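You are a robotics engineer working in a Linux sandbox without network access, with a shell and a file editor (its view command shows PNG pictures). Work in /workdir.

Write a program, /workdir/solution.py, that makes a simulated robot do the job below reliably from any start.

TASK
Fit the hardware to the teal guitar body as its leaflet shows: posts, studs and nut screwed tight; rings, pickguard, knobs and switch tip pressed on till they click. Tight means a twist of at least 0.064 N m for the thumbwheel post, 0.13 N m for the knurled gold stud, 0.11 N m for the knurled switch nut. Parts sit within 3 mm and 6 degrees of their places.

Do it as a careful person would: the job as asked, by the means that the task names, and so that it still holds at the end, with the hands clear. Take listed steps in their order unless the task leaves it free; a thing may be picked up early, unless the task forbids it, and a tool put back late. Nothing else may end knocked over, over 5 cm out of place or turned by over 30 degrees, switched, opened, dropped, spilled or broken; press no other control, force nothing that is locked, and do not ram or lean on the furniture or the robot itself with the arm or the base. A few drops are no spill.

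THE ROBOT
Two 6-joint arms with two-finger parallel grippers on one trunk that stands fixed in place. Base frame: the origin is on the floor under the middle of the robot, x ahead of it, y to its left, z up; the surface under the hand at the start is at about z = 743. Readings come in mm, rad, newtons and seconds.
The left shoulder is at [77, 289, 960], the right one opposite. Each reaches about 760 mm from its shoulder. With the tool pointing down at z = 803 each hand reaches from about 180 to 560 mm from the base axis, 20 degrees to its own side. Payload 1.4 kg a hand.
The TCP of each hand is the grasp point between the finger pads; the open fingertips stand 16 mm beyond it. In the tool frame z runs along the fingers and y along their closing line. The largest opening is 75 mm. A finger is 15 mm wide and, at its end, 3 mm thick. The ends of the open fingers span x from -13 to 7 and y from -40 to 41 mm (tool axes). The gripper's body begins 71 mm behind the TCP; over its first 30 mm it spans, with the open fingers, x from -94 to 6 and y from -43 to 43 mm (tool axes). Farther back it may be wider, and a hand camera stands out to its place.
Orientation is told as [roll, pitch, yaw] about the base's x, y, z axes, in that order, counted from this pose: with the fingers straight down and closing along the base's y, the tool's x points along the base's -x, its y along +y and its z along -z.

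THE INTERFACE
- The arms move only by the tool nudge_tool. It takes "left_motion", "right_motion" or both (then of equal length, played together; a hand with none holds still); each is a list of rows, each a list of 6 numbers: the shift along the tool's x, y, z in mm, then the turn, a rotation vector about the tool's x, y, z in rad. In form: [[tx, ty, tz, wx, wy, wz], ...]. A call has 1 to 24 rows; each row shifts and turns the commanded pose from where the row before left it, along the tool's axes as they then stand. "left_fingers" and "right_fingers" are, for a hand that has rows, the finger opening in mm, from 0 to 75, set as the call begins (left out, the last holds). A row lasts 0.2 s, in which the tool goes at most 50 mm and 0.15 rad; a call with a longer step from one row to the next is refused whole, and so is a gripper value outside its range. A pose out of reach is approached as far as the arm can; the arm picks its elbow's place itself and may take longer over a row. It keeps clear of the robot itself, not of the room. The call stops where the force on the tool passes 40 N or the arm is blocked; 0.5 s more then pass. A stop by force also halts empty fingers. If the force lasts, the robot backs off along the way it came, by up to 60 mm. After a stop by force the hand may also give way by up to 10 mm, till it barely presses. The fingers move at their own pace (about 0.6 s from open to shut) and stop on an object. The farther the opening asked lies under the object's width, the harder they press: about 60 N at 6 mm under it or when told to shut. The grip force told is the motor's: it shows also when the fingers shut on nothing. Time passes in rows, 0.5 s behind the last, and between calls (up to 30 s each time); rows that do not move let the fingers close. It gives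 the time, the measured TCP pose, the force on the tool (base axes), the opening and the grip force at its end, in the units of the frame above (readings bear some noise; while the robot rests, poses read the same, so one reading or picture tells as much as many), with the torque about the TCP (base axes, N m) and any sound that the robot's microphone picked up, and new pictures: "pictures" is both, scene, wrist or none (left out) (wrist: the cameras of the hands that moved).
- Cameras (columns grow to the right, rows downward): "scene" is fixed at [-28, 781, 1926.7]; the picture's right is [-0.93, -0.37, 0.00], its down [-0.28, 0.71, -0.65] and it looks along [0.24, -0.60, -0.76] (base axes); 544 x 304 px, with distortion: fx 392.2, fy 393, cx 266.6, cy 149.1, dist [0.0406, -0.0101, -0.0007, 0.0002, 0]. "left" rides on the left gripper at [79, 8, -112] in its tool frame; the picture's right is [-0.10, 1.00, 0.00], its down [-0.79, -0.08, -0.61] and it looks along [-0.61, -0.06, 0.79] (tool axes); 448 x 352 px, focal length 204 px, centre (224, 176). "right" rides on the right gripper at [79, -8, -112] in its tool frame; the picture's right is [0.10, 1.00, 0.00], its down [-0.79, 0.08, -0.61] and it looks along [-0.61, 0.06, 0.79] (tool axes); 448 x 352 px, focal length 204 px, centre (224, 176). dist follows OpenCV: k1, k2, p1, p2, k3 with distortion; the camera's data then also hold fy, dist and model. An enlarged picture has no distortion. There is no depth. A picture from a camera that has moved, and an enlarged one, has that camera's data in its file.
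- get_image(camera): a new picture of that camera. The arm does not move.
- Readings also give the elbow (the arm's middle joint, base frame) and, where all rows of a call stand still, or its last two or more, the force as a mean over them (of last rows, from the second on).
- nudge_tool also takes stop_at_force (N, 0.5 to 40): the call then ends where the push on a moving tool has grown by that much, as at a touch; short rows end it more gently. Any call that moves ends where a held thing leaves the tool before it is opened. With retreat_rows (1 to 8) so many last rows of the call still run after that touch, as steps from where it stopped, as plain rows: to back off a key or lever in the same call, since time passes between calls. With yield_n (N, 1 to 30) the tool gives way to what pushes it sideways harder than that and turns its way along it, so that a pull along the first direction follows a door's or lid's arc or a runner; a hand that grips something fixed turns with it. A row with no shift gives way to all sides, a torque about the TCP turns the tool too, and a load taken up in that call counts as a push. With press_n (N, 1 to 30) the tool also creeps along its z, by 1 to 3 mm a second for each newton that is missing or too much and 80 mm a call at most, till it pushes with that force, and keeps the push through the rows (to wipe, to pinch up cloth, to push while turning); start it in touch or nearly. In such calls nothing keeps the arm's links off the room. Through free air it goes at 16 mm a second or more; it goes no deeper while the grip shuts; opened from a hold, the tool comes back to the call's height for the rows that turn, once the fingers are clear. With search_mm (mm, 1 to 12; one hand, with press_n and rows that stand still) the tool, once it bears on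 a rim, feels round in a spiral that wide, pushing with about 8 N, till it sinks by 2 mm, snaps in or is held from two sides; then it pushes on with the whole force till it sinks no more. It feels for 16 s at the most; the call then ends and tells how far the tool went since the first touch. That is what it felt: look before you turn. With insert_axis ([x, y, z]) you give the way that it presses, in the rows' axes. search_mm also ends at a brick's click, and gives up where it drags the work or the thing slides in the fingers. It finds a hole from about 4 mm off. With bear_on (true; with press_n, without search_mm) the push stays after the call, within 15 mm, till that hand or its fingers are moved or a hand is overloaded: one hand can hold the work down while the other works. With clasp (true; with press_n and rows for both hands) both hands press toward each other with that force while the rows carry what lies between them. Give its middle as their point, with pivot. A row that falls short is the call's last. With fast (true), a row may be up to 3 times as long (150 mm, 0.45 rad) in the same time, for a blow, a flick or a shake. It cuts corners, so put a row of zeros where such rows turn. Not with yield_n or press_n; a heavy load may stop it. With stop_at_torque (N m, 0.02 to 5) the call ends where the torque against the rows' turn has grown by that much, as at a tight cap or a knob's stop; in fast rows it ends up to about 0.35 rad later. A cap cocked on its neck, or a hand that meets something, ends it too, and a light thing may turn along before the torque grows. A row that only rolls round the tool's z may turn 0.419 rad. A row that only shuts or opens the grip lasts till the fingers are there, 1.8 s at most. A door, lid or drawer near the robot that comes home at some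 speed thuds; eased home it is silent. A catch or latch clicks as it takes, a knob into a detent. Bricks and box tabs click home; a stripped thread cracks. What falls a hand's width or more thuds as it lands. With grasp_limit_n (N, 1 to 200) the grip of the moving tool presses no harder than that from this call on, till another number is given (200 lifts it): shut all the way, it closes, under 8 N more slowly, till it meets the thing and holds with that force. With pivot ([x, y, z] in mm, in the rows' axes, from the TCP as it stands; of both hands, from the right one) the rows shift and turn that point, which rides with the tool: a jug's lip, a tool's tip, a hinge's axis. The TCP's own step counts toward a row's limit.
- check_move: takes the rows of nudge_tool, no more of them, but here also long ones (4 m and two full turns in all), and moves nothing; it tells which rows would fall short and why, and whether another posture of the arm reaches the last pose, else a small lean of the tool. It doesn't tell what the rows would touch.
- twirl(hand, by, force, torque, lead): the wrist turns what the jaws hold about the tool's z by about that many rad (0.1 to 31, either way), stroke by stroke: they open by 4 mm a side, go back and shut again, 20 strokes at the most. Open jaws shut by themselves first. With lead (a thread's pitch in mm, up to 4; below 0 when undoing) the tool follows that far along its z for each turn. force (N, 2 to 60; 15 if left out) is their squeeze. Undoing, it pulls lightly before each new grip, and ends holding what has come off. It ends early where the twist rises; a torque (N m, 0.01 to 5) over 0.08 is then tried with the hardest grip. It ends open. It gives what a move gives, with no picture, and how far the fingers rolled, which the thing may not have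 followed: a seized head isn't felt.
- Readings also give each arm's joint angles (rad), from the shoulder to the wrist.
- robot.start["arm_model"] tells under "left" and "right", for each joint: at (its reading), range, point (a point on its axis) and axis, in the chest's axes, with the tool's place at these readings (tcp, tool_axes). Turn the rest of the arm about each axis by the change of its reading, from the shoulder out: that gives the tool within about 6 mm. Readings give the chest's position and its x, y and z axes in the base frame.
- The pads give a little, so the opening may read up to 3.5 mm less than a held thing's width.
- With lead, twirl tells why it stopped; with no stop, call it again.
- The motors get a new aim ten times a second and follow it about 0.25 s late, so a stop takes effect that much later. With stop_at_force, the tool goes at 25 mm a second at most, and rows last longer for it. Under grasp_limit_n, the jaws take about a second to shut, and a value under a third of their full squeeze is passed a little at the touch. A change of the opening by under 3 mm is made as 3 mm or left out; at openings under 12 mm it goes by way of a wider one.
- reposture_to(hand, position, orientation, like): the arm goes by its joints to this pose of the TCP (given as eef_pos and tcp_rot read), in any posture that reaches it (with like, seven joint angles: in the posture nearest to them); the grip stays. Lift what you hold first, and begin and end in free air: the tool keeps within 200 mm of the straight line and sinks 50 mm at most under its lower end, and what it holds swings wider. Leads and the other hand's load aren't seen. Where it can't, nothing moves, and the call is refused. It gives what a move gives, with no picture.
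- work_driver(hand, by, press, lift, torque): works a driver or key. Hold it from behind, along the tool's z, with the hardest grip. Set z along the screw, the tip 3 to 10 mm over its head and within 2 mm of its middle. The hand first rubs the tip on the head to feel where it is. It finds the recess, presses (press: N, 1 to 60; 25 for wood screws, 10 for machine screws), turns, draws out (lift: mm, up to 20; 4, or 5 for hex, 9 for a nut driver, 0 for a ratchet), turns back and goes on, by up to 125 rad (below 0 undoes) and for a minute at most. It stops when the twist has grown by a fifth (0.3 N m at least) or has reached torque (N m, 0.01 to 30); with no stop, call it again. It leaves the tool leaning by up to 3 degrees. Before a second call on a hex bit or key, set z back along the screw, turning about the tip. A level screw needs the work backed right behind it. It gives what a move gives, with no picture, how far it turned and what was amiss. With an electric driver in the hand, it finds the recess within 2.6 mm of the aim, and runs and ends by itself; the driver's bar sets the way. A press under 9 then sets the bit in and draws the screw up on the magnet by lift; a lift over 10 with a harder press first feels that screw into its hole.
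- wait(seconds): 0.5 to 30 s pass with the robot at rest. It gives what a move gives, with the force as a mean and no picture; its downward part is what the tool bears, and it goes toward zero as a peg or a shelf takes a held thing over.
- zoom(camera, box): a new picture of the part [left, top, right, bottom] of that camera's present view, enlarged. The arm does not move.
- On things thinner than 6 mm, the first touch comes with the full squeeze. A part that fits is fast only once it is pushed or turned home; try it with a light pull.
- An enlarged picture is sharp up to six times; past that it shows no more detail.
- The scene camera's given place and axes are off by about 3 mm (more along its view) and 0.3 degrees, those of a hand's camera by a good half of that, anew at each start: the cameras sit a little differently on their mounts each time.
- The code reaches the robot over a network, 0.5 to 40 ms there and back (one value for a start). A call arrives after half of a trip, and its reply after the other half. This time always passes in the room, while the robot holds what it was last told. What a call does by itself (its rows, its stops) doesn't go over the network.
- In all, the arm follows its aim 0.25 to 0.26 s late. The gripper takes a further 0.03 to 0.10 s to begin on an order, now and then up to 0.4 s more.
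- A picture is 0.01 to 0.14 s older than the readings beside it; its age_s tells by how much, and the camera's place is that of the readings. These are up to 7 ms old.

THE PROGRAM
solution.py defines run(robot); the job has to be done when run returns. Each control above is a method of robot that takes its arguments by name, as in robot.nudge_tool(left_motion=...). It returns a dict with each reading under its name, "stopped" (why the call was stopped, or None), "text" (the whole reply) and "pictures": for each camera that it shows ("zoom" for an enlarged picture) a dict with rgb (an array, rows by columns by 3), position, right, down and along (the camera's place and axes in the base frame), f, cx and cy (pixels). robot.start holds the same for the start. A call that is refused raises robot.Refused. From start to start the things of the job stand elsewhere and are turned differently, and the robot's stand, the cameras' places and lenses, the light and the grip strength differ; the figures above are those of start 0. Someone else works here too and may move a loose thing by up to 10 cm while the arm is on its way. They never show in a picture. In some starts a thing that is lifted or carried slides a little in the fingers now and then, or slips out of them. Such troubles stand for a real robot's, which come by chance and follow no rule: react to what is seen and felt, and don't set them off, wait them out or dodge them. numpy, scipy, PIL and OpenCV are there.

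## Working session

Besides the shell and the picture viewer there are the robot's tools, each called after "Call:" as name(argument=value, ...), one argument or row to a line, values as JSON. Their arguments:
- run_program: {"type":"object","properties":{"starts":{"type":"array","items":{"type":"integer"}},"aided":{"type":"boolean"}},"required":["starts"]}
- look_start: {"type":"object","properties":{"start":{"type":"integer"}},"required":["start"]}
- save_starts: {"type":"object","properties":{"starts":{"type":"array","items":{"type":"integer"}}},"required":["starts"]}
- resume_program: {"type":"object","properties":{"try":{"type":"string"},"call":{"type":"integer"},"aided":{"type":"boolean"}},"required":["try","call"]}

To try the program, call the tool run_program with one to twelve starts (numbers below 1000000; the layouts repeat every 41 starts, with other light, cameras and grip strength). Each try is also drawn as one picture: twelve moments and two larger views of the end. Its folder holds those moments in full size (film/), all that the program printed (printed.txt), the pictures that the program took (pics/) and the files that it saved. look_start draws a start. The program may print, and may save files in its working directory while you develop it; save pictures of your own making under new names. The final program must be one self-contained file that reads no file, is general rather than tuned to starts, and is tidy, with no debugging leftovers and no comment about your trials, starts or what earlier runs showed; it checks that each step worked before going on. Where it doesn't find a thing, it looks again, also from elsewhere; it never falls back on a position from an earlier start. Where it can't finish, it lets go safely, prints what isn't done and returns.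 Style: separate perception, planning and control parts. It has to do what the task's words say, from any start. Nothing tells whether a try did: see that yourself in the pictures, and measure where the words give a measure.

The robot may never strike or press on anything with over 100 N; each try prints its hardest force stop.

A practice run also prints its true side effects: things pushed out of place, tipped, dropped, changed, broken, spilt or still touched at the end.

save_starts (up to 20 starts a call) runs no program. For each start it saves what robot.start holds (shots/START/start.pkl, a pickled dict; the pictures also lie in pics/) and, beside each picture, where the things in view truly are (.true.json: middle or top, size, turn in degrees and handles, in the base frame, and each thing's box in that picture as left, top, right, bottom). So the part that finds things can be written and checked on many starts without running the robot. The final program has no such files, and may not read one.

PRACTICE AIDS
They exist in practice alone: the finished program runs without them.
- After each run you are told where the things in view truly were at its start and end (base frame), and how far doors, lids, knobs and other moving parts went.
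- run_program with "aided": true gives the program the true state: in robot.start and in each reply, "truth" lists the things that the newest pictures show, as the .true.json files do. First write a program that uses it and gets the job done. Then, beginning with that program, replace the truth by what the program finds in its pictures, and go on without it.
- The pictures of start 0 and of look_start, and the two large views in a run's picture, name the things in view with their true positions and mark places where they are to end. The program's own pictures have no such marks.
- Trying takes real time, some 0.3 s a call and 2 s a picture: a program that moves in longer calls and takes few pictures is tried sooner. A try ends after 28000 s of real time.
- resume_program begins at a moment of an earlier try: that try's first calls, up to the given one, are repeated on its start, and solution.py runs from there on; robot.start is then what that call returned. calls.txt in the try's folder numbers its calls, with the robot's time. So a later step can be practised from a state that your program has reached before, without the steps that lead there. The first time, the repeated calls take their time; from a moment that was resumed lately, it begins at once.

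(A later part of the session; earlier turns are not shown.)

View /workdir/v/a.png

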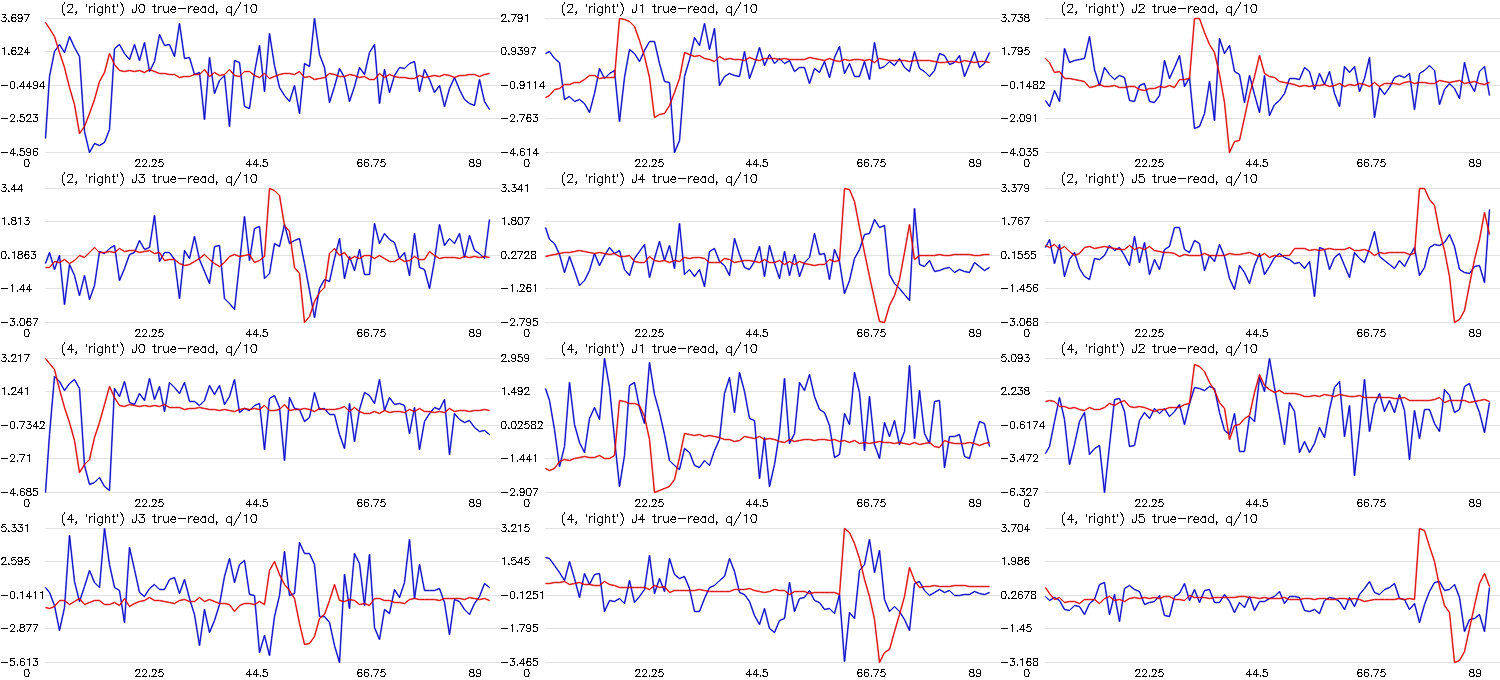

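```bash
cd /workdir && ls -la . src dev runs && wc -l src/* dev/*.py && cat src/00_head.py src/10_geometry.py
```

```text
.:
total 44
drwxr-xr-x  9 agent agent 4096 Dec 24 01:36 .
drwxr-xr-x 22 root  root  4096 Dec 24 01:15 ..
drwxr-xr-x  3 agent agent 4096 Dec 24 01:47 dev
-rw-r--r--  1 agent agent  922 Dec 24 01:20 mont.py
drwxr-xr-x  2 agent agent 4096 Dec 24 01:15 pics
drwxr-xr-x 11 agent agent 4096 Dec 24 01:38 runs
drwxr-xr-x 22 agent agent 4096 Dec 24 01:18 shots
-rw-r--r--  1 agent agent 2328 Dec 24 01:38 solution.py
drwxr-xr-x  2 agent agent 4096 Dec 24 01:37 src
drwxr-xr-x  3 agent agent 4096 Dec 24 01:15 start0
drwxr-xr-x  2 agent agent 4096 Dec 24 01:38 v

dev:
total 471852
drwxr-xr-x 3 agent agent      4096 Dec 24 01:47 .
drwxr-xr-x 9 agent agent      4096 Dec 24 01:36 ..
-rw-r--r-- 1 agent agent      1436 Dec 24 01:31 C7.pkl
-rw-r--r-- 1 agent agent   3122743 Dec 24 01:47 D9.pkl
-rw-r--r-- 1 agent agent  95952153 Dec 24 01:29 G7.pkl
-rw-r--r-- 1 agent agent  86406793 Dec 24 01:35 G8.pkl
-rw-r--r-- 1 agent agent 297621593 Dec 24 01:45 V9.pkl
drwxr-xr-x 2 agent agent      4096 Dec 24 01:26 __pycache__
-rw-r--r-- 1 agent agent      3355 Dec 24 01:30 ba.py
-rw-r--r-- 1 agent agent      5080 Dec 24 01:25 base.py
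-rw-r--r-- 1 agent agent      1972 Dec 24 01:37 d1.py
-rw-r--r-- 1 agent agent      1363 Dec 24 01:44 d2.py
-rw-r--r-- 1 agent agent      1897 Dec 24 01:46 d3.py
-rw-r--r-- 1 agent agent      1307 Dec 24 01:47 d4.py
-rw-r--r-- 1 agent agent      1964 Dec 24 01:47 d5.py
-rw-r--r-- 1 agent agent      2554 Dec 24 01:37 dims.py
-rw-r--r-- 1 agent agent      1155 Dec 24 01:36 lib.py
-rw-r--r-- 1 agent agent      1301 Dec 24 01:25 plot.py
-rw-r--r-- 1 agent agent       717 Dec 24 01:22 stats.py

runs:
total 44
drwxr-xr-x 11 agent agent 4096 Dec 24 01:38 .
drwxr-xr-x  9 agent agent 4096 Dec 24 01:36 ..
drwxr-xr-x  3 agent agent 4096 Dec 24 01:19 002_start0
drwxr-xr-x  4 agent agent 4096 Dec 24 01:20 003_start1
drwxr-xr-x  4 agent agent 4096 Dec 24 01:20 004_start1
drwxr-xr-x  4 agent agent 4096 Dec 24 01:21 005_start1
drwxr-xr-x  4 agent agent 4096 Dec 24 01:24 006_start1
drwxr-xr-x  4 agent agent 4096 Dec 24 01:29 007_start1
drwxr-xr-x  4 agent agent 4096 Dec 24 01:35 008_start1
drwxr-xr-x  4 agent agent 4096 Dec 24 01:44 009_start2
drwxr-xr-x  4 agent agent 4096 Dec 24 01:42 009_start4

src:
total 44
drwxr-xr-x 2 agent agent 4096 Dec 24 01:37 .
drwxr-xr-x 9 agent agent 4096 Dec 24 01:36 ..
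-rw-r--r-- 1 agent agent  312 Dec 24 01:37 00_head.py
-rw-r--r-- 1 agent agent 9737 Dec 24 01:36 10_geometry.py
-rw-r--r-- 1 agent agent 6555 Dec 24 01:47 20_models.py
-rw-r--r-- 1 agent agent 9380 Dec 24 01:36 30_fitting.py
   10 src/00_head.py
  240 src/10_geometry.py
  141 src/20_models.py
  171 src/30_fitting.py
   61 dev/ba.py
  108 dev/base.py
   29 dev/d1.py
   24 dev/d2.py
   25 dev/d3.py
   19 dev/d4.py
   31 dev/d5.py
   44 dev/dims.py
   20 dev/lib.py
   20 dev/plot.py
   10 dev/stats.py
  953 total
"""Fit the hardware to the teal guitar body, in the order of its leaflet."""

from functools import cached_property

import cv2
import numpy as np
from scipy.interpolate import CubicSpline
from scipy.optimize import least_squares
from scipy.spatial import ConvexHull
from scipy.spatial.transform import Rotation
# =====================================================================================================
# GEOMETRY: poses are 4 x 4 matrices in mm; shapes are edge samples, convex solids and coloured patches
# =====================================================================================================

X, Y, Z = np.eye(3)


def unit(v):
    v = np.asarray(v, float)
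    return v / (np.linalg.norm(v, axis=-1, keepdims=True) + 1e-12)


def length(v):
    return float(np.linalg.norm(v))


def wrap(angle, period=2 * np.pi):
    return (angle + period / 2) % period - period / 2


def shift(*v):
    pose = np.eye(4)
    pose[:3, 3] = np.hstack(v)
    return pose


def turn(vector):
    pose = np.eye(4)
    pose[:3, :3] = cv2.Rodrigues(np.asarray(vector, float))[0]
    return pose


def turn_about(point, vector):
    return shift(point) @ turn(vector) @ shift(-np.asarray(point))


def rotvec(pose):
    return Rotation.from_matrix(pose[:3, :3]).as_rotvec()


def swing(a, b):
    """The least rotation vector that takes direction a to direction b."""
    axis = np.cross(unit(a), unit(b))
    return unit(axis) * np.arctan2(length(axis), unit(a) @ unit(b))


def inverse(pose):
    out = np.eye(4)
    out[:3, :3] = pose[:3, :3].T
    out[:3, 3] = -pose[:3, :3].T @ pose[:3, 3]
    return out


def apply(pose, points):
    return np.asarray(points, float) @ pose[:3, :3].T + pose[:3, 3]


def origin(pose):
    return pose[:3, 3].copy()


def heading(pose):
    return float(np.arctan2(pose[1, 0], pose[0, 0]))


def lean(pose):
    return float(np.arccos(np.clip(pose[2, 2], -1, 1)))


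def upright(pose):
    return turn_about(origin(pose), swing(pose[:3, 2], Z)) @ pose


def blend(a, b, share):
    pose = turn(share * rotvec(b @ inverse(a))) @ a
    pose[:3, 3] = (1 - share) * a[:3, 3] + share * b[:3, 3]
    return pose


def circle(radius, x=0.0, y=0.0, sides=36, phase=0.0):
    angle = phase + np.arange(sides) * 2 * np.pi / sides
    return np.c_[x + radius * np.cos(angle), y + radius * np.sin(angle)]


def oblong(width, depth, radius=0.01, x=0.0, y=0.0):
    """A rectangle with rounded corners, anticlockwise."""
    arc = np.linspace(0, np.pi / 2, int(2.5 + radius)) if radius > 0.1 else np.array([np.pi / 4])
    corners = []
    for k, (sx, sy) in enumerate([(1, 1), (-1, 1), (-1, -1), (1, -1)]):
        angle = arc + k * np.pi / 2
        corners.append(np.c_[x + sx * (width / 2 - radius) + radius * np.cos(angle),
                             y + sy * (depth / 2 - radius) + radius * np.sin(angle)])
    return np.vstack(corners)


def inside(polygon, point):
    """Signed distance of a point from a polygon's rim, positive within."""
    return cv2.pointPolygonTest(np.asarray(polygon, np.float32)[:, :2].copy(), (float(point[0]), float(point[1])), True)


class Solid:
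    """The convex hull of some points."""

    def __init__(self, corners, planes=None):
        self.corners = np.asarray(corners, float)
        self.planes = np.unique(ConvexHull(self.corners).equations.round(5), axis=0) if planes is None else planes
        self.middle = (self.corners.min(0) + self.corners.max(0)) / 2
        self.radius = np.linalg.norm(self.corners - self.middle, axis=1).max()

    def moved(self, pose):
        return Solid(apply(pose, self.corners), self.planes @ inverse(pose))

    def gap(self, points):
        """A lower bound of each point's distance from the solid, negative within."""
        return (points @ self.planes[:, :3].T + self.planes[:, 3]).max(1)

    def hides(self, points, eye, grow=-0.12):
        rays = unit(points - eye)
        near = np.flatnonzero(np.linalg.norm(np.cross(rays, self.middle - eye), axis=1) < self.radius + abs(grow))
        start = points[near] @ self.planes[:, :3].T + self.planes[:, 3] - grow
        rate = -rays[near] @ self.planes[:, :3].T + 1e-9
        meet = -start / rate
        enter = np.where(rate < 0, meet, 0).max(1, initial=0)
        leave = np.where(rate > 0, meet, np.inf).min(1, initial=np.inf)
        hidden = np.zeros(len(points), bool)
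        hidden[near] = enter < np.minimum(leave, np.linalg.norm(points[near] - eye, axis=1))
        return hidden


class Shape:
    """What a thing looks like and the room it takes, in its own frame."""

    def __init__(self, pitch=1.0):
        self.pitch = pitch
        self.edges = np.zeros((0, 14))   # point, tangent, normals of the two faces, crease or not, length
        self.patches = np.zeros((0, 7))  # point, normal, colour
        self.solids = []

    def lines(self, starts, ends, first, second, crease):
        size = np.linalg.norm(ends - starts, axis=1)
        count = np.where(size > 0.02, np.ceil(size / self.pitch + 0.013), 0).astype(int)
        index = np.repeat(np.arange(len(size)), count)
        share = np.concatenate([(np.arange(n) + 0.5) / max(n, 1) for n in count])[:, None]
        first, second = np.broadcast_to(first, starts.shape), np.broadcast_to(second, starts.shape)
        rows = np.c_[starts[index] + share * (ends - starts)[index], unit(ends - starts)[index], first[index],
                     second[index], np.broadcast_to(crease, size.shape)[index], size[index] / count[index]]
        self.edges = np.vstack([self.edges, rows])
        return self

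    def mark(self, outline, z, facing=1, closed=True):
        """A line on a level face: the rim of a hole or of a patch of colour."""
        ring = np.c_[outline, np.full(len(outline), z)]
        last = None if closed else -1
        return self.lines(ring[:last], np.roll(ring, -1, 0)[:last], facing * Z, facing * Z, 1)

    def paint(self, points, z, colour, normal=Z):
        points = np.atleast_2d(points)
        ones = np.ones((len(points), 1))
        self.patches = np.vstack([self.patches, np.c_[points, z * ones, normal * ones, colour * ones]])
        return self

    def block(self, outline, low, high):
        """A solid that shows no edges of its own."""
        self.solids.append(Solid([[*p, z] for p in outline for z in (low, high)]))
        return self

    def loft(self, outline, profile, colour=None, solid=True):
        """An outline swept through (inset, height) pairs, from below; a clockwise outline makes a hole."""
        side = unit((np.roll(outline, -1, 0) - outline) @ [[0, -1], [1, 0]])
        before = np.roll(side, 1, 0)
        mitre = (side + before) / (1 + (side * before).sum(1))[:, None]
        rings = [np.c_[outline - inset * mitre, np.full(len(outline), z)] for inset, z in profile]
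        faces = [unit(np.c_[side * (z1 - z0), np.full(len(side), i1 - i0)])
                 for (i0, z0), (i1, z1) in zip(profile, profile[1:])]
        for ring, under, over in zip(rings, [-Z] + faces, faces + [Z]):
            self.lines(ring, np.roll(ring, -1, 0), under, over, (under * over).sum(1) < 0.84)
        for low, high, face in zip(rings, rings[1:], faces):
            self.lines(low, high, face, np.roll(face, 1, 0), (face * np.roll(face, 1, 0)).sum(1) < 0.6)
            if colour is not None and high[0, 2] - low[0, 2] > 4:
                middle = (low + high + np.roll(low + high, -1, 0)) / 4
                self.paint(middle[::2, :2], middle[0, 2], colour, face[::2])
        if solid:
            self.solids.append(Solid(np.vstack(rings)))
        return self

    def lathe(self, profile, colour=None, x=0.0, y=0.0):
        """A convex body of revolution through (radius, height) pairs."""
        widest = max(r for r, _ in profile)
        return self.loft(circle(widest, x, y, 48 if widest > 4.4 else 24), [(widest - r, z) for r, z in profile], colour)

    def add(self, other, pose):
        spin = pose[:3, :3].T
        e, p = other.edges, other.patches
        self.edges = np.vstack([self.edges, np.c_[apply(pose, e[:, :3]), e[:, 3:6] @ spin, e[:, 6:9] @ spin,
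                                                  e[:, 9:12] @ spin, e[:, 12:]]])
        self.patches = np.vstack([self.patches, np.c_[apply(pose, p[:, :3]), p[:, 3:6] @ spin, p[:, 6]]])
        self.solids += other.placed(pose)
        return self

    def placed(self, pose):
        return [s.moved(pose) for s in self.solids]

    @cached_property
    def corners(self):
        points = np.vstack([s.corners for s in self.solids])
        return points[ConvexHull(points).vertices]

    @cached_property
    def middle(self):
        return (self.corners.min(0) + self.corners.max(0)) / 2

    @cached_property
    def radius(self):
        return float(np.linalg.norm(self.corners - self.middle, axis=1).max())

    def unhidden(self, rows, pose, eye, screens):
        own_eye = apply(inverse(pose), eye)
        for solid in self.solids:
            rows = rows[~solid.hides(rows[:, :3], own_eye)]
        for solid in screens:
            rows = rows[~solid.hides(apply(pose, rows[:, :3]), eye, 0.6)]
        return rows

    def outline_from(self, pose, eye, screens=(), wanted=None):
        """Points, tangents and lengths of the edges that an eye sees."""
        e = self.edges
        look = unit(apply(inverse(pose), eye) - e[:, :3])
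        first, second = (look * e[:, 6:9]).sum(1), (look * e[:, 9:12]).sum(1)
        e = e[(first * second < 0) | ((e[:, 12] > 0) & (np.minimum(first, second) > 0))]
        if wanted is not None:
            e = e[wanted(apply(pose, e[:, :3]))]
        e = self.unhidden(e, pose, eye, screens)
        return apply(pose, e[:, :3]), e[:, 3:6] @ pose[:3, :3].T, e[:, 13]

    def patches_from(self, pose, eye, screens=()):
        """Points and colours of the patches that an eye sees."""
        p = self.patches
        p = p[(unit(apply(inverse(pose), eye) - p[:, :3]) * p[:, 3:6]).sum(1) > 0.3]
        p = self.unhidden(p, pose, eye, screens)
        return apply(pose, p[:, :3]), p[:, 6].astype(int)
```

```bash
cd /workdir && cat src/20_models.py src/30_fitting.py
```

```text
# =====================================================================================================
# THE THINGS: each part has its origin in the middle of its foot and its z up, as it is fitted
# =====================================================================================================

GREEN, CREAM, GOLD, AMBER, BLACK, STEEL, TEAL = range(7)

# The body's frame: on its top, in the middle pickup cavity; x toward the neck.
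POST_HOLES = [(-102, 37), (-102, -37)]
STUD_HOLES = [(-150, 41), (-150, -41)]
CAVITIES = [(-56, 0), (0, 0), (56, 0)]
GUARD_PINS = [(-6, -71), (66, -71)]
TONE_POTS = [(-126, -80), (-174, -98)]
VOLUME_POTS = [(-74, -98), (-120, -126)]
SWITCH = (116, 84)
BODY_RIM = [(161.0, 29.6), (151.5, 32.7), (144.0, 36.4), (142.5, 45.9), (151.7, 57.1), (165.5, 64.6), (171.3, 75.4),
            (169.7, 93.6), (156.1, 108.9), (129.6, 119.2), (100.2, 121.4), (79.0, 116.5), (55.6, 105.9), (31.5, 97.8),
            (10.6, 97.7), (-17.5, 107.4), (-50.9, 130.8), (-82.6, 145.5), (-117.8, 150.0), (-156.1, 142.3),
            (-191.1, 119.8), (-214.4, 86.9), (-228.1, 42.7), (-231.0, 0.0), (-228.3, -43.3), (-216.9, -83.8),
            (-194.6, -119.4), (-164.7, -141.5), (-125.0, -151.9), (-89.3, -149.1), (-57.9, -136.5), (-27.9, -114.0),
            (-4.4, -101.8), (17.6, -99.1), (40.0, -103.1), (59.2, -111.4), (77.9, -118.4), (100.1, -120.7),
            (119.3, -114.9), (128.9, -98.8), (125.5, -82.5), (112.9, -66.7), (108.2, -55.2), (116.7, -40.6),
            (135.1, -33.6), (152.1, -32.9), (160.1, -30.2)]


def body_rim():
    along = np.r_[0, np.cumsum(np.linalg.norm(np.diff(BODY_RIM, axis=0), axis=1))]
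    return CubicSpline(along, BODY_RIM)(np.linspace(0, along[-1], 500))


def body_shape():
    s = Shape(1.5).mark(body_rim(), 0, closed=False)
    s.mark(np.array([(160, 27.4), (88.1, 27.4), (88.1, -27.4), (160, -27.4)]), 0, closed=False)
    for place in CAVITIES:
        s.mark(oblong(37.9, 69.9, 2.1, *place), 0)
    for place in POST_HOLES:
        s.mark(circle(6.1, *place), 0.4).mark(circle(3.15, *place), 0.4)
    for place in STUD_HOLES:
        s.lathe([(5.95, 0), (5.95, 3.05)], None, *place).mark(circle(3.9, *place), 3.05)
    for place in GUARD_PINS:
        s.lathe([(5.05, 0), (5.05, 6.0)], None, *place)
        s.lathe([(1.95, 6.0), (1.95, 11.0), (1.0, 12.0)], None, *place)
    for place in TONE_POTS + VOLUME_POTS:
        s.loft(circle(6.6, *place, 6, np.pi / 6), [(0, 0), (0, 3.0)])
        s.lathe([(2.9, 3.0), (2.9, 12.9), (2.0, 14.0)], None, *place)
    s.lathe([(5.96, 0), (5.96, 8.2), (5.0, 10.1)], None, *SWITCH)
    return s.lathe([(2.0, 10.1), (2.0, 27.1), (1.0, 28.1)], None, *SWITCH)


def post_shape():
    s = Shape().lathe([(1.95, 0), (2.95, 1.05), (2.95, 9.0)]).lathe([(8.58, 9.0), (8.58, 17.0)])
    return s.lathe([(2.0, 17.0), (2.0, 28.8), (1.0, 30.0)]).paint(circle(5, sides=12), 17, STEEL)


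def stud_shape():
    s = Shape().lathe([(2.4, 0), (3.3, 0.9), (3.3, 16.5)], GOLD)
    s.lathe([(9.25, 16.5), (9.25, 24.0), (6, 25.2), (1, 25.9)], GOLD)
    return s.paint(circle(4, sides=12), 26, GOLD)


def knob_shape(colour):
    s = Shape().lathe([(12.5, 0), (12.5, 13.9), (10.95, 15.45)], colour).mark(circle(7.1), 15.7)
    return s.paint(circle(9, sides=12), 15.45, colour).paint(circle(4, sides=8), 15.7, STEEL)


def washer_shape(radius, bore, height, colour):
    s = Shape().lathe([(radius, 0), (radius, height)]).mark(circle(bore), height).mark(circle(bore), 0, -1)
    return s.paint(circle((radius + bore) / 2, sides=16), height, colour)


def nut_shape():
    return washer_shape(9.15, 5.9, 6.55, STEEL)


def plate_shape():
    return washer_shape(17, 6.36, 3.0, CREAM)


def tip_shape():
    s = Shape().lathe([(5.05, 0), (5.05, 14.2), (4.5, 16.3), (2.9, 18.0)], CREAM)
    return s.paint(circle(1, sides=4), 18.0, CREAM)


def tailpiece_shape():
    s = Shape().loft(oblong(17.0, 60.0, 2), [(0, 0), (0, 11.0), (0.3, 12.2), (1.1, 13.1), (2.4, 13.5)], GOLD)
    for y in (-41, 41):
        s.lathe([(11, 0), (11, 7.0)], None, 0, y).mark(circle(6.3, 0, y), 7.0).paint(circle(9, 0, y, 6), 7.0, GOLD)
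    return s.paint([(0, y) for y in range(-24, 25, 6)], 13.5, GOLD)


def bridge_shape():
    s = Shape().loft(oblong(14.0, 88.1, 6.85), [(0, 0), (0, 9.0)])
    for y in (-37, 37):
        s.mark(circle(2.35, 0, y, 24), 9.0).paint(circle(5, 0, y, 6), 9.0, STEEL)
    return s.block(oblong(3, 58), 9.0, 12).paint([(0, y) for y in (-26, -16, -5, 5, 16, 26)], 12, GOLD)


def humbucker_shape(colour):
    s = Shape(1.5).loft(oblong(36.9, 68.9, 3.0), [(0, 0), (0, 2.0)])
    if colour == STEEL:
        s.loft(oblong(37.0, 69.0, 2.6), [(0, 3.2), (0, 20.6), (0.3, 21.6), (1.0, 22.3), (2.1, 22.6)])
    else:
        s.loft(oblong(35.0, 67.0, 6.0), [(0, 2.0), (0, 20.0)], BLACK)
        for x in (-9.45, 9.45):
            s.loft(oblong(18.2, 68.8, 8.2, x), [(0, 20.0), (0, 22.6)])
    for x in (-9.5, 9.5):
        for k in range(-5, 6, 2):
            s.mark(circle(2.5, x, k * 5.08, 12), 23)
        s.paint([(x, k * 5.08) for k in range(-4, 5, 2)] * 2, 22.6, colour)
    return s


def ring_shape():
    s = Shape(1.5).loft(oblong(46.05, 90, 3.1), [(0, 0), (0, 8.0)], solid=False)
    s.loft(oblong(38.0, 70.0, 2.0)[::-1], [(0, 0), (0, 8.0)], solid=False)
    for sign in (-1, 1):
        s.block(oblong(4, 86, x=21 * sign), 0, 8.0).block(oblong(42, 10, y=40 * sign), 0, 8.0)
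        s.paint([(21 * sign, y) for y in range(-30, 31, 12)] + [(x, 40 * sign) for x in (-10, 0, 10)], 8.0, CREAM)
    return s


def pickguard_shape():
    rim = np.array([(-60.13, -15.98), (-56.97, -18.74), (-34.39, -22.01), (43.6, -13.88), (46.99, -11.13),
                    (59.45, 8.25), (56.02, 17.69), (53.2, 19.66), (-55.43, 19.66), (-58.46, 16.15)])
    s = Shape(1.5).mark(rim, 3).block(rim, 0, 3)
    for x in (-36, 36):
        s.mark(circle(2.35, x, 0, 24), 3)
    return s.paint([(x, y) for x in range(-48, 50, 19) for y in (-8, 12)], 3, CREAM)


def finger_solids(sign):
    levels = [(16.3, -4.8, 5, 1.8), (10, -11.5, 5, 3.1), (-12, -37, 5.8, 6.9), (-38, -72, 6.5, 18), (-56, -78, 7, 22)]
    rings = [[(x, y * sign, z) for x in (back, front) for y in (0, thick)] for z, back, front, thick in levels]
    return [Solid(sum(rings[:3], [])), Solid(sum(rings[2:], []))]


FINGERS = {sign: finger_solids(sign) for sign in (-1, 1)}
PALM = Solid([(x, y, z) for x in (-94, 8) for y in (-46, 46) for z in (-101, -54)])


def hand_solids(tool, opening):
    return [s.moved(tool @ shift(0, sign * opening / 2, 0)) for sign in FINGERS for s in FINGERS[sign]] + [PALM.moved(tool)]
# =====================================================================================================
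# PERCEPTION 1: fitting known shapes to the edges in pictures
# =====================================================================================================

CONTRAST = np.array([[0.25, 0.3, 0.15], [1.1, -1.1, 0.0], [0.4, 0.4, -0.8]], np.float32)


def sample(image, pixels):
    """Bilinear look-up at picture coordinates, in which a pixel's middle lies at a half."""
    grid = (np.asarray(pixels, np.float32) - 0.5).reshape(len(pixels), -1, 2)
    values = cv2.remap(image, grid, None, cv2.INTER_LINEAR, borderMode=cv2.BORDER_REPLICATE)
    return values.reshape(pixels.shape[:-1] + image.shape[2:])


class Picture:
    """A picture with its camera; the camera's x is the picture's right, its y down and its z the view."""

    def __init__(self, rgb, f, centre, camera):
        self.rgb, self.f, self.centre, self.camera = rgb, f, np.asarray(centre, float), camera
        self.size = np.array(rgb.shape[1::-1])
        self.eye = origin(camera)

    @cached_property
    def tones(self):
        """Logarithmic brightness and hue, in which an edge is as strong in shade as in light."""
        return np.log(cv2.GaussianBlur(self.rgb.astype(np.float32), (0, 0), 0.7) + 40) @ CONTRAST.T

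    def depth(self, points):
        return (points - self.eye) @ self.camera[:3, 2]

    def project(self, points):
        local = (points - self.eye) @ self.camera[:3, :3]
        return self.centre + self.f * local[..., :2] / np.maximum(local[..., 2:], 1e-3)

    def rays(self, pixels):
        flat = (np.asarray(pixels, float) - self.centre) / self.f
        return flat @ self.camera[:3, :2].T + self.camera[:3, 2]

    def on_level(self, pixels, z):
        rays = self.rays(pixels)
        return self.eye + rays * (z - self.eye[2]) / np.minimum(rays[..., 2:], -1e-3)

    def shows(self, points, margin=3):
        pixels = self.project(points)
        return ((pixels > margin) & (pixels < self.size - margin)).all(-1)

    def across(self, points, tangents):
        """Where edge points lie in the picture, and the directions across the edges there."""
        pixels = self.project(points)
        return pixels, unit(self.project(points + 0.1 * tangents) - pixels) @ [[0, -1], [1, 0]]


class Sighting:
    """A fitted pose, the share of its outline that the pictures confirm, and how much of it was in view (mm)."""

    def __init__(self, pose, support=0.0, seen=0.0, spread=None):
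        self.pose, self.support, self.seen = pose, support, seen
        self.spread = np.full(6, np.inf) if spread is None else spread


def edge_candidates(picture, pixels, normals, reach):
    """Offsets and strengths of the strongest steps in tone along each normal."""
    steps = np.arange(-reach - 2, reach + 3, dtype=float)
    line = pixels[:, None] + steps[None, :, None] * normals[:, None]
    along = (normals @ [[0, 1], [-1, 0]])[:, None]
    left, middle, right = (sample(picture.tones, line + k * along) for k in (-1.5, 0, 1.5))
    profile = (left + middle + right) / 3
    slope = np.linalg.norm(profile[:, 2:] - profile[:, :-2], axis=2)
    askew = np.linalg.norm(right - left, axis=2)[:, 2:-2] / 1.5
    before, here, after = slope[:, :-2], slope[:, 1:-1], slope[:, 2:]
    strength = np.where((here >= before) & (here > after), np.maximum(here - askew, 0), 0)
    offset = steps[2:-2] + np.clip(0.5 * (before - after) / np.minimum(before - 2 * here + after, -1e-6), -0.5, 0.5)
    best = np.argsort(-strength, axis=1)[:, :4]
    return np.take_along_axis(offset, best, 1), np.take_along_axis(strength, best, 1)


class Matches:
    """The visible edge points of a shape, each with the picture edges found near it."""

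    def __init__(self, shape, pose, pictures, screens, reach):
        parts = []
        for picture in pictures:
            points, tangents, sizes = shape.outline_from(pose, picture.eye, screens, picture.shows)
            if len(points):
                pixels, normals = picture.across(points, tangents)
                scale = picture.f / picture.depth(points)
                axes = picture.camera[:3, :3]
                slopes = (normals @ axes[:, :2].T - np.outer(((pixels - picture.centre) * normals).sum(1) / picture.f,
                                                             axes[:, 2])) * scale[:, None]
                span = np.linalg.norm(picture.project(points + sizes[:, None] * tangents) - pixels, axis=1)
                parts.append((points, slopes, np.minimum(span, 6), sizes, *edge_candidates(picture, pixels, normals, reach)))
        self.count = sum(len(p[0]) for p in parts)
        if self.count:
            self.points, self.slopes, self.span, self.sizes, self.offsets, strengths = map(np.concatenate, zip(*parts))
            self.trust = strengths ** 3 / (strengths ** 3 + 0.035 ** 3)
            self.appeal = self.trust * np.minimum(strengths, 0.3) ** 0.5

    def choose(self, moved, width):
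        """For edge points moved so far across (px): the offsets of their likeliest edges, and how well those fit."""
        near = 1 / (1 + ((self.offsets - moved[:, None]) / width) ** 2) ** 2
        pick = np.arange(self.count), np.argmax(self.appeal * np.sqrt(near), axis=1)
        return self.offsets[pick], (self.trust * near)[pick]


def fit(shape, pose, pictures, screens=(), loose=(5.0, 0.1), reaches=(8, 4, 3), anchor=None, pivot=None):
    """Refine a pose on the pictures' edges.

    loose tells how far the pose may be off the anchor (itself, unless given): mm and rad, as one figure
    each or per base axis, or else a 6 x 6 information matrix. Turns are about the pivot.
    """
    anchor = pose if anchor is None else anchor
    pivot = shape.middle if pivot is None else pivot
    prior = loose if len(loose) == 6 else np.diag(np.r_[np.ones(3) * loose[0], np.ones(3) * loose[1]] ** -2)
    for reach in reaches:
        matches = Matches(shape, pose, pictures, screens, reach)
        if matches.count < 8:
            return Sighting(pose)
        centre = apply(pose, pivot)
        jacobian = np.c_[matches.slopes, np.cross(matches.points - centre, matches.slopes)]
        astray = np.r_[centre - apply(anchor, pivot), rotvec(pose @ inverse(anchor))]
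        step = np.zeros(6)
        for width in np.geomspace(reach, max(1.2, reach / 4), 5):
            offsets, weights = matches.choose(jacobian @ step, width)
            weighted = jacobian.T * weights * matches.span / 3
            information = weighted @ jacobian + prior
            step = np.linalg.solve(information, weighted @ offsets - prior @ astray)
        pose = shift(step[:3]) @ turn_about(centre, step[3:]) @ pose
    support = np.average(matches.choose(jacobian @ step, 2.2)[1], weights=matches.span)
    return Sighting(pose, float(support), float(matches.sizes.sum()), np.sqrt(np.diag(np.linalg.inv(information))))


class EdgeField:
    """How much edge of each direction a picture has near each place, at a reduced scale."""

    def __init__(self, picture, scale):
        self.picture, self.scale = picture, min(scale, 1.0)
        tones = cv2.resize(picture.tones, None, fx=self.scale, fy=self.scale, interpolation=cv2.INTER_AREA)
        gx, gy = (cv2.Scharr(tones, cv2.CV_32F, *d, scale=1 / 16) for d in ((1, 0), (0, 1)))
        xx, xy, yy = (gx * gx).sum(2), (gx * gy).sum(2), (gy * gy).sum(2)
        power = xx + yy
        self.cos = (xx - yy) / (power + 0.07 ** 2)
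        self.sin = 2 * xy / (power + 0.07 ** 2)

    def slide(self, shape, pose, screens, reach, colours=None):
        """Slide a shape across the view, by up to reach (mm), to where it matches best: (score, pose)."""
        picture = self.picture
        points, tangents, sizes = shape.outline_from(pose, picture.eye, screens, lambda p: picture.shows(p, -60))
        if len(points) < 8:
            return -1.0, pose
        pick = np.searchsorted(np.cumsum(sizes), np.linspace(0, sizes.sum(), 152)[1:-1])
        pixels, normals = picture.across(points[pick], tangents[pick])
        per_mm = self.scale * picture.f / np.median(picture.depth(points))
        span = int(reach * per_mm) + 1
        score = (self.gather(self.cos, pixels, normals[:, 0] ** 2 - normals[:, 1] ** 2, span)
                 + self.gather(self.sin, pixels, 2 * normals[:, 0] * normals[:, 1], span)) / len(pick)
        if colours is not None:
            spots, kinds = shape.patches_from(pose, picture.eye, screens)
            for kind in set(kinds):
                chosen = spots[kinds == kind]
                score += 0.4 * self.gather(colours[kind], picture.project(chosen), np.ones(len(chosen)), span) / len(spots)
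        offsets = (np.arange(-span, span + 1) / span) ** 2
        score -= 0.03 * (offsets[:, None] + offsets[None])
        row, column = np.unravel_index(np.argmax(score), score.shape)
        return float(score[row, column]), shift(picture.camera[:3, :2] @ [column - span, row - span] / per_mm) @ pose

    def gather(self, image, pixels, weights, span):
        pad = 2 * span + 1
        padded = np.pad(image, pad)
        corner = np.clip(np.floor(pixels * self.scale).astype(int) + pad - span, 0, np.array(padded.shape[::-1]) - pad)
        windows = np.lib.stride_tricks.sliding_window_view(padded, (pad, pad))
        return np.tensordot(weights.astype(np.float32), windows[corner[:, 1], corner[:, 0]], 1)
```

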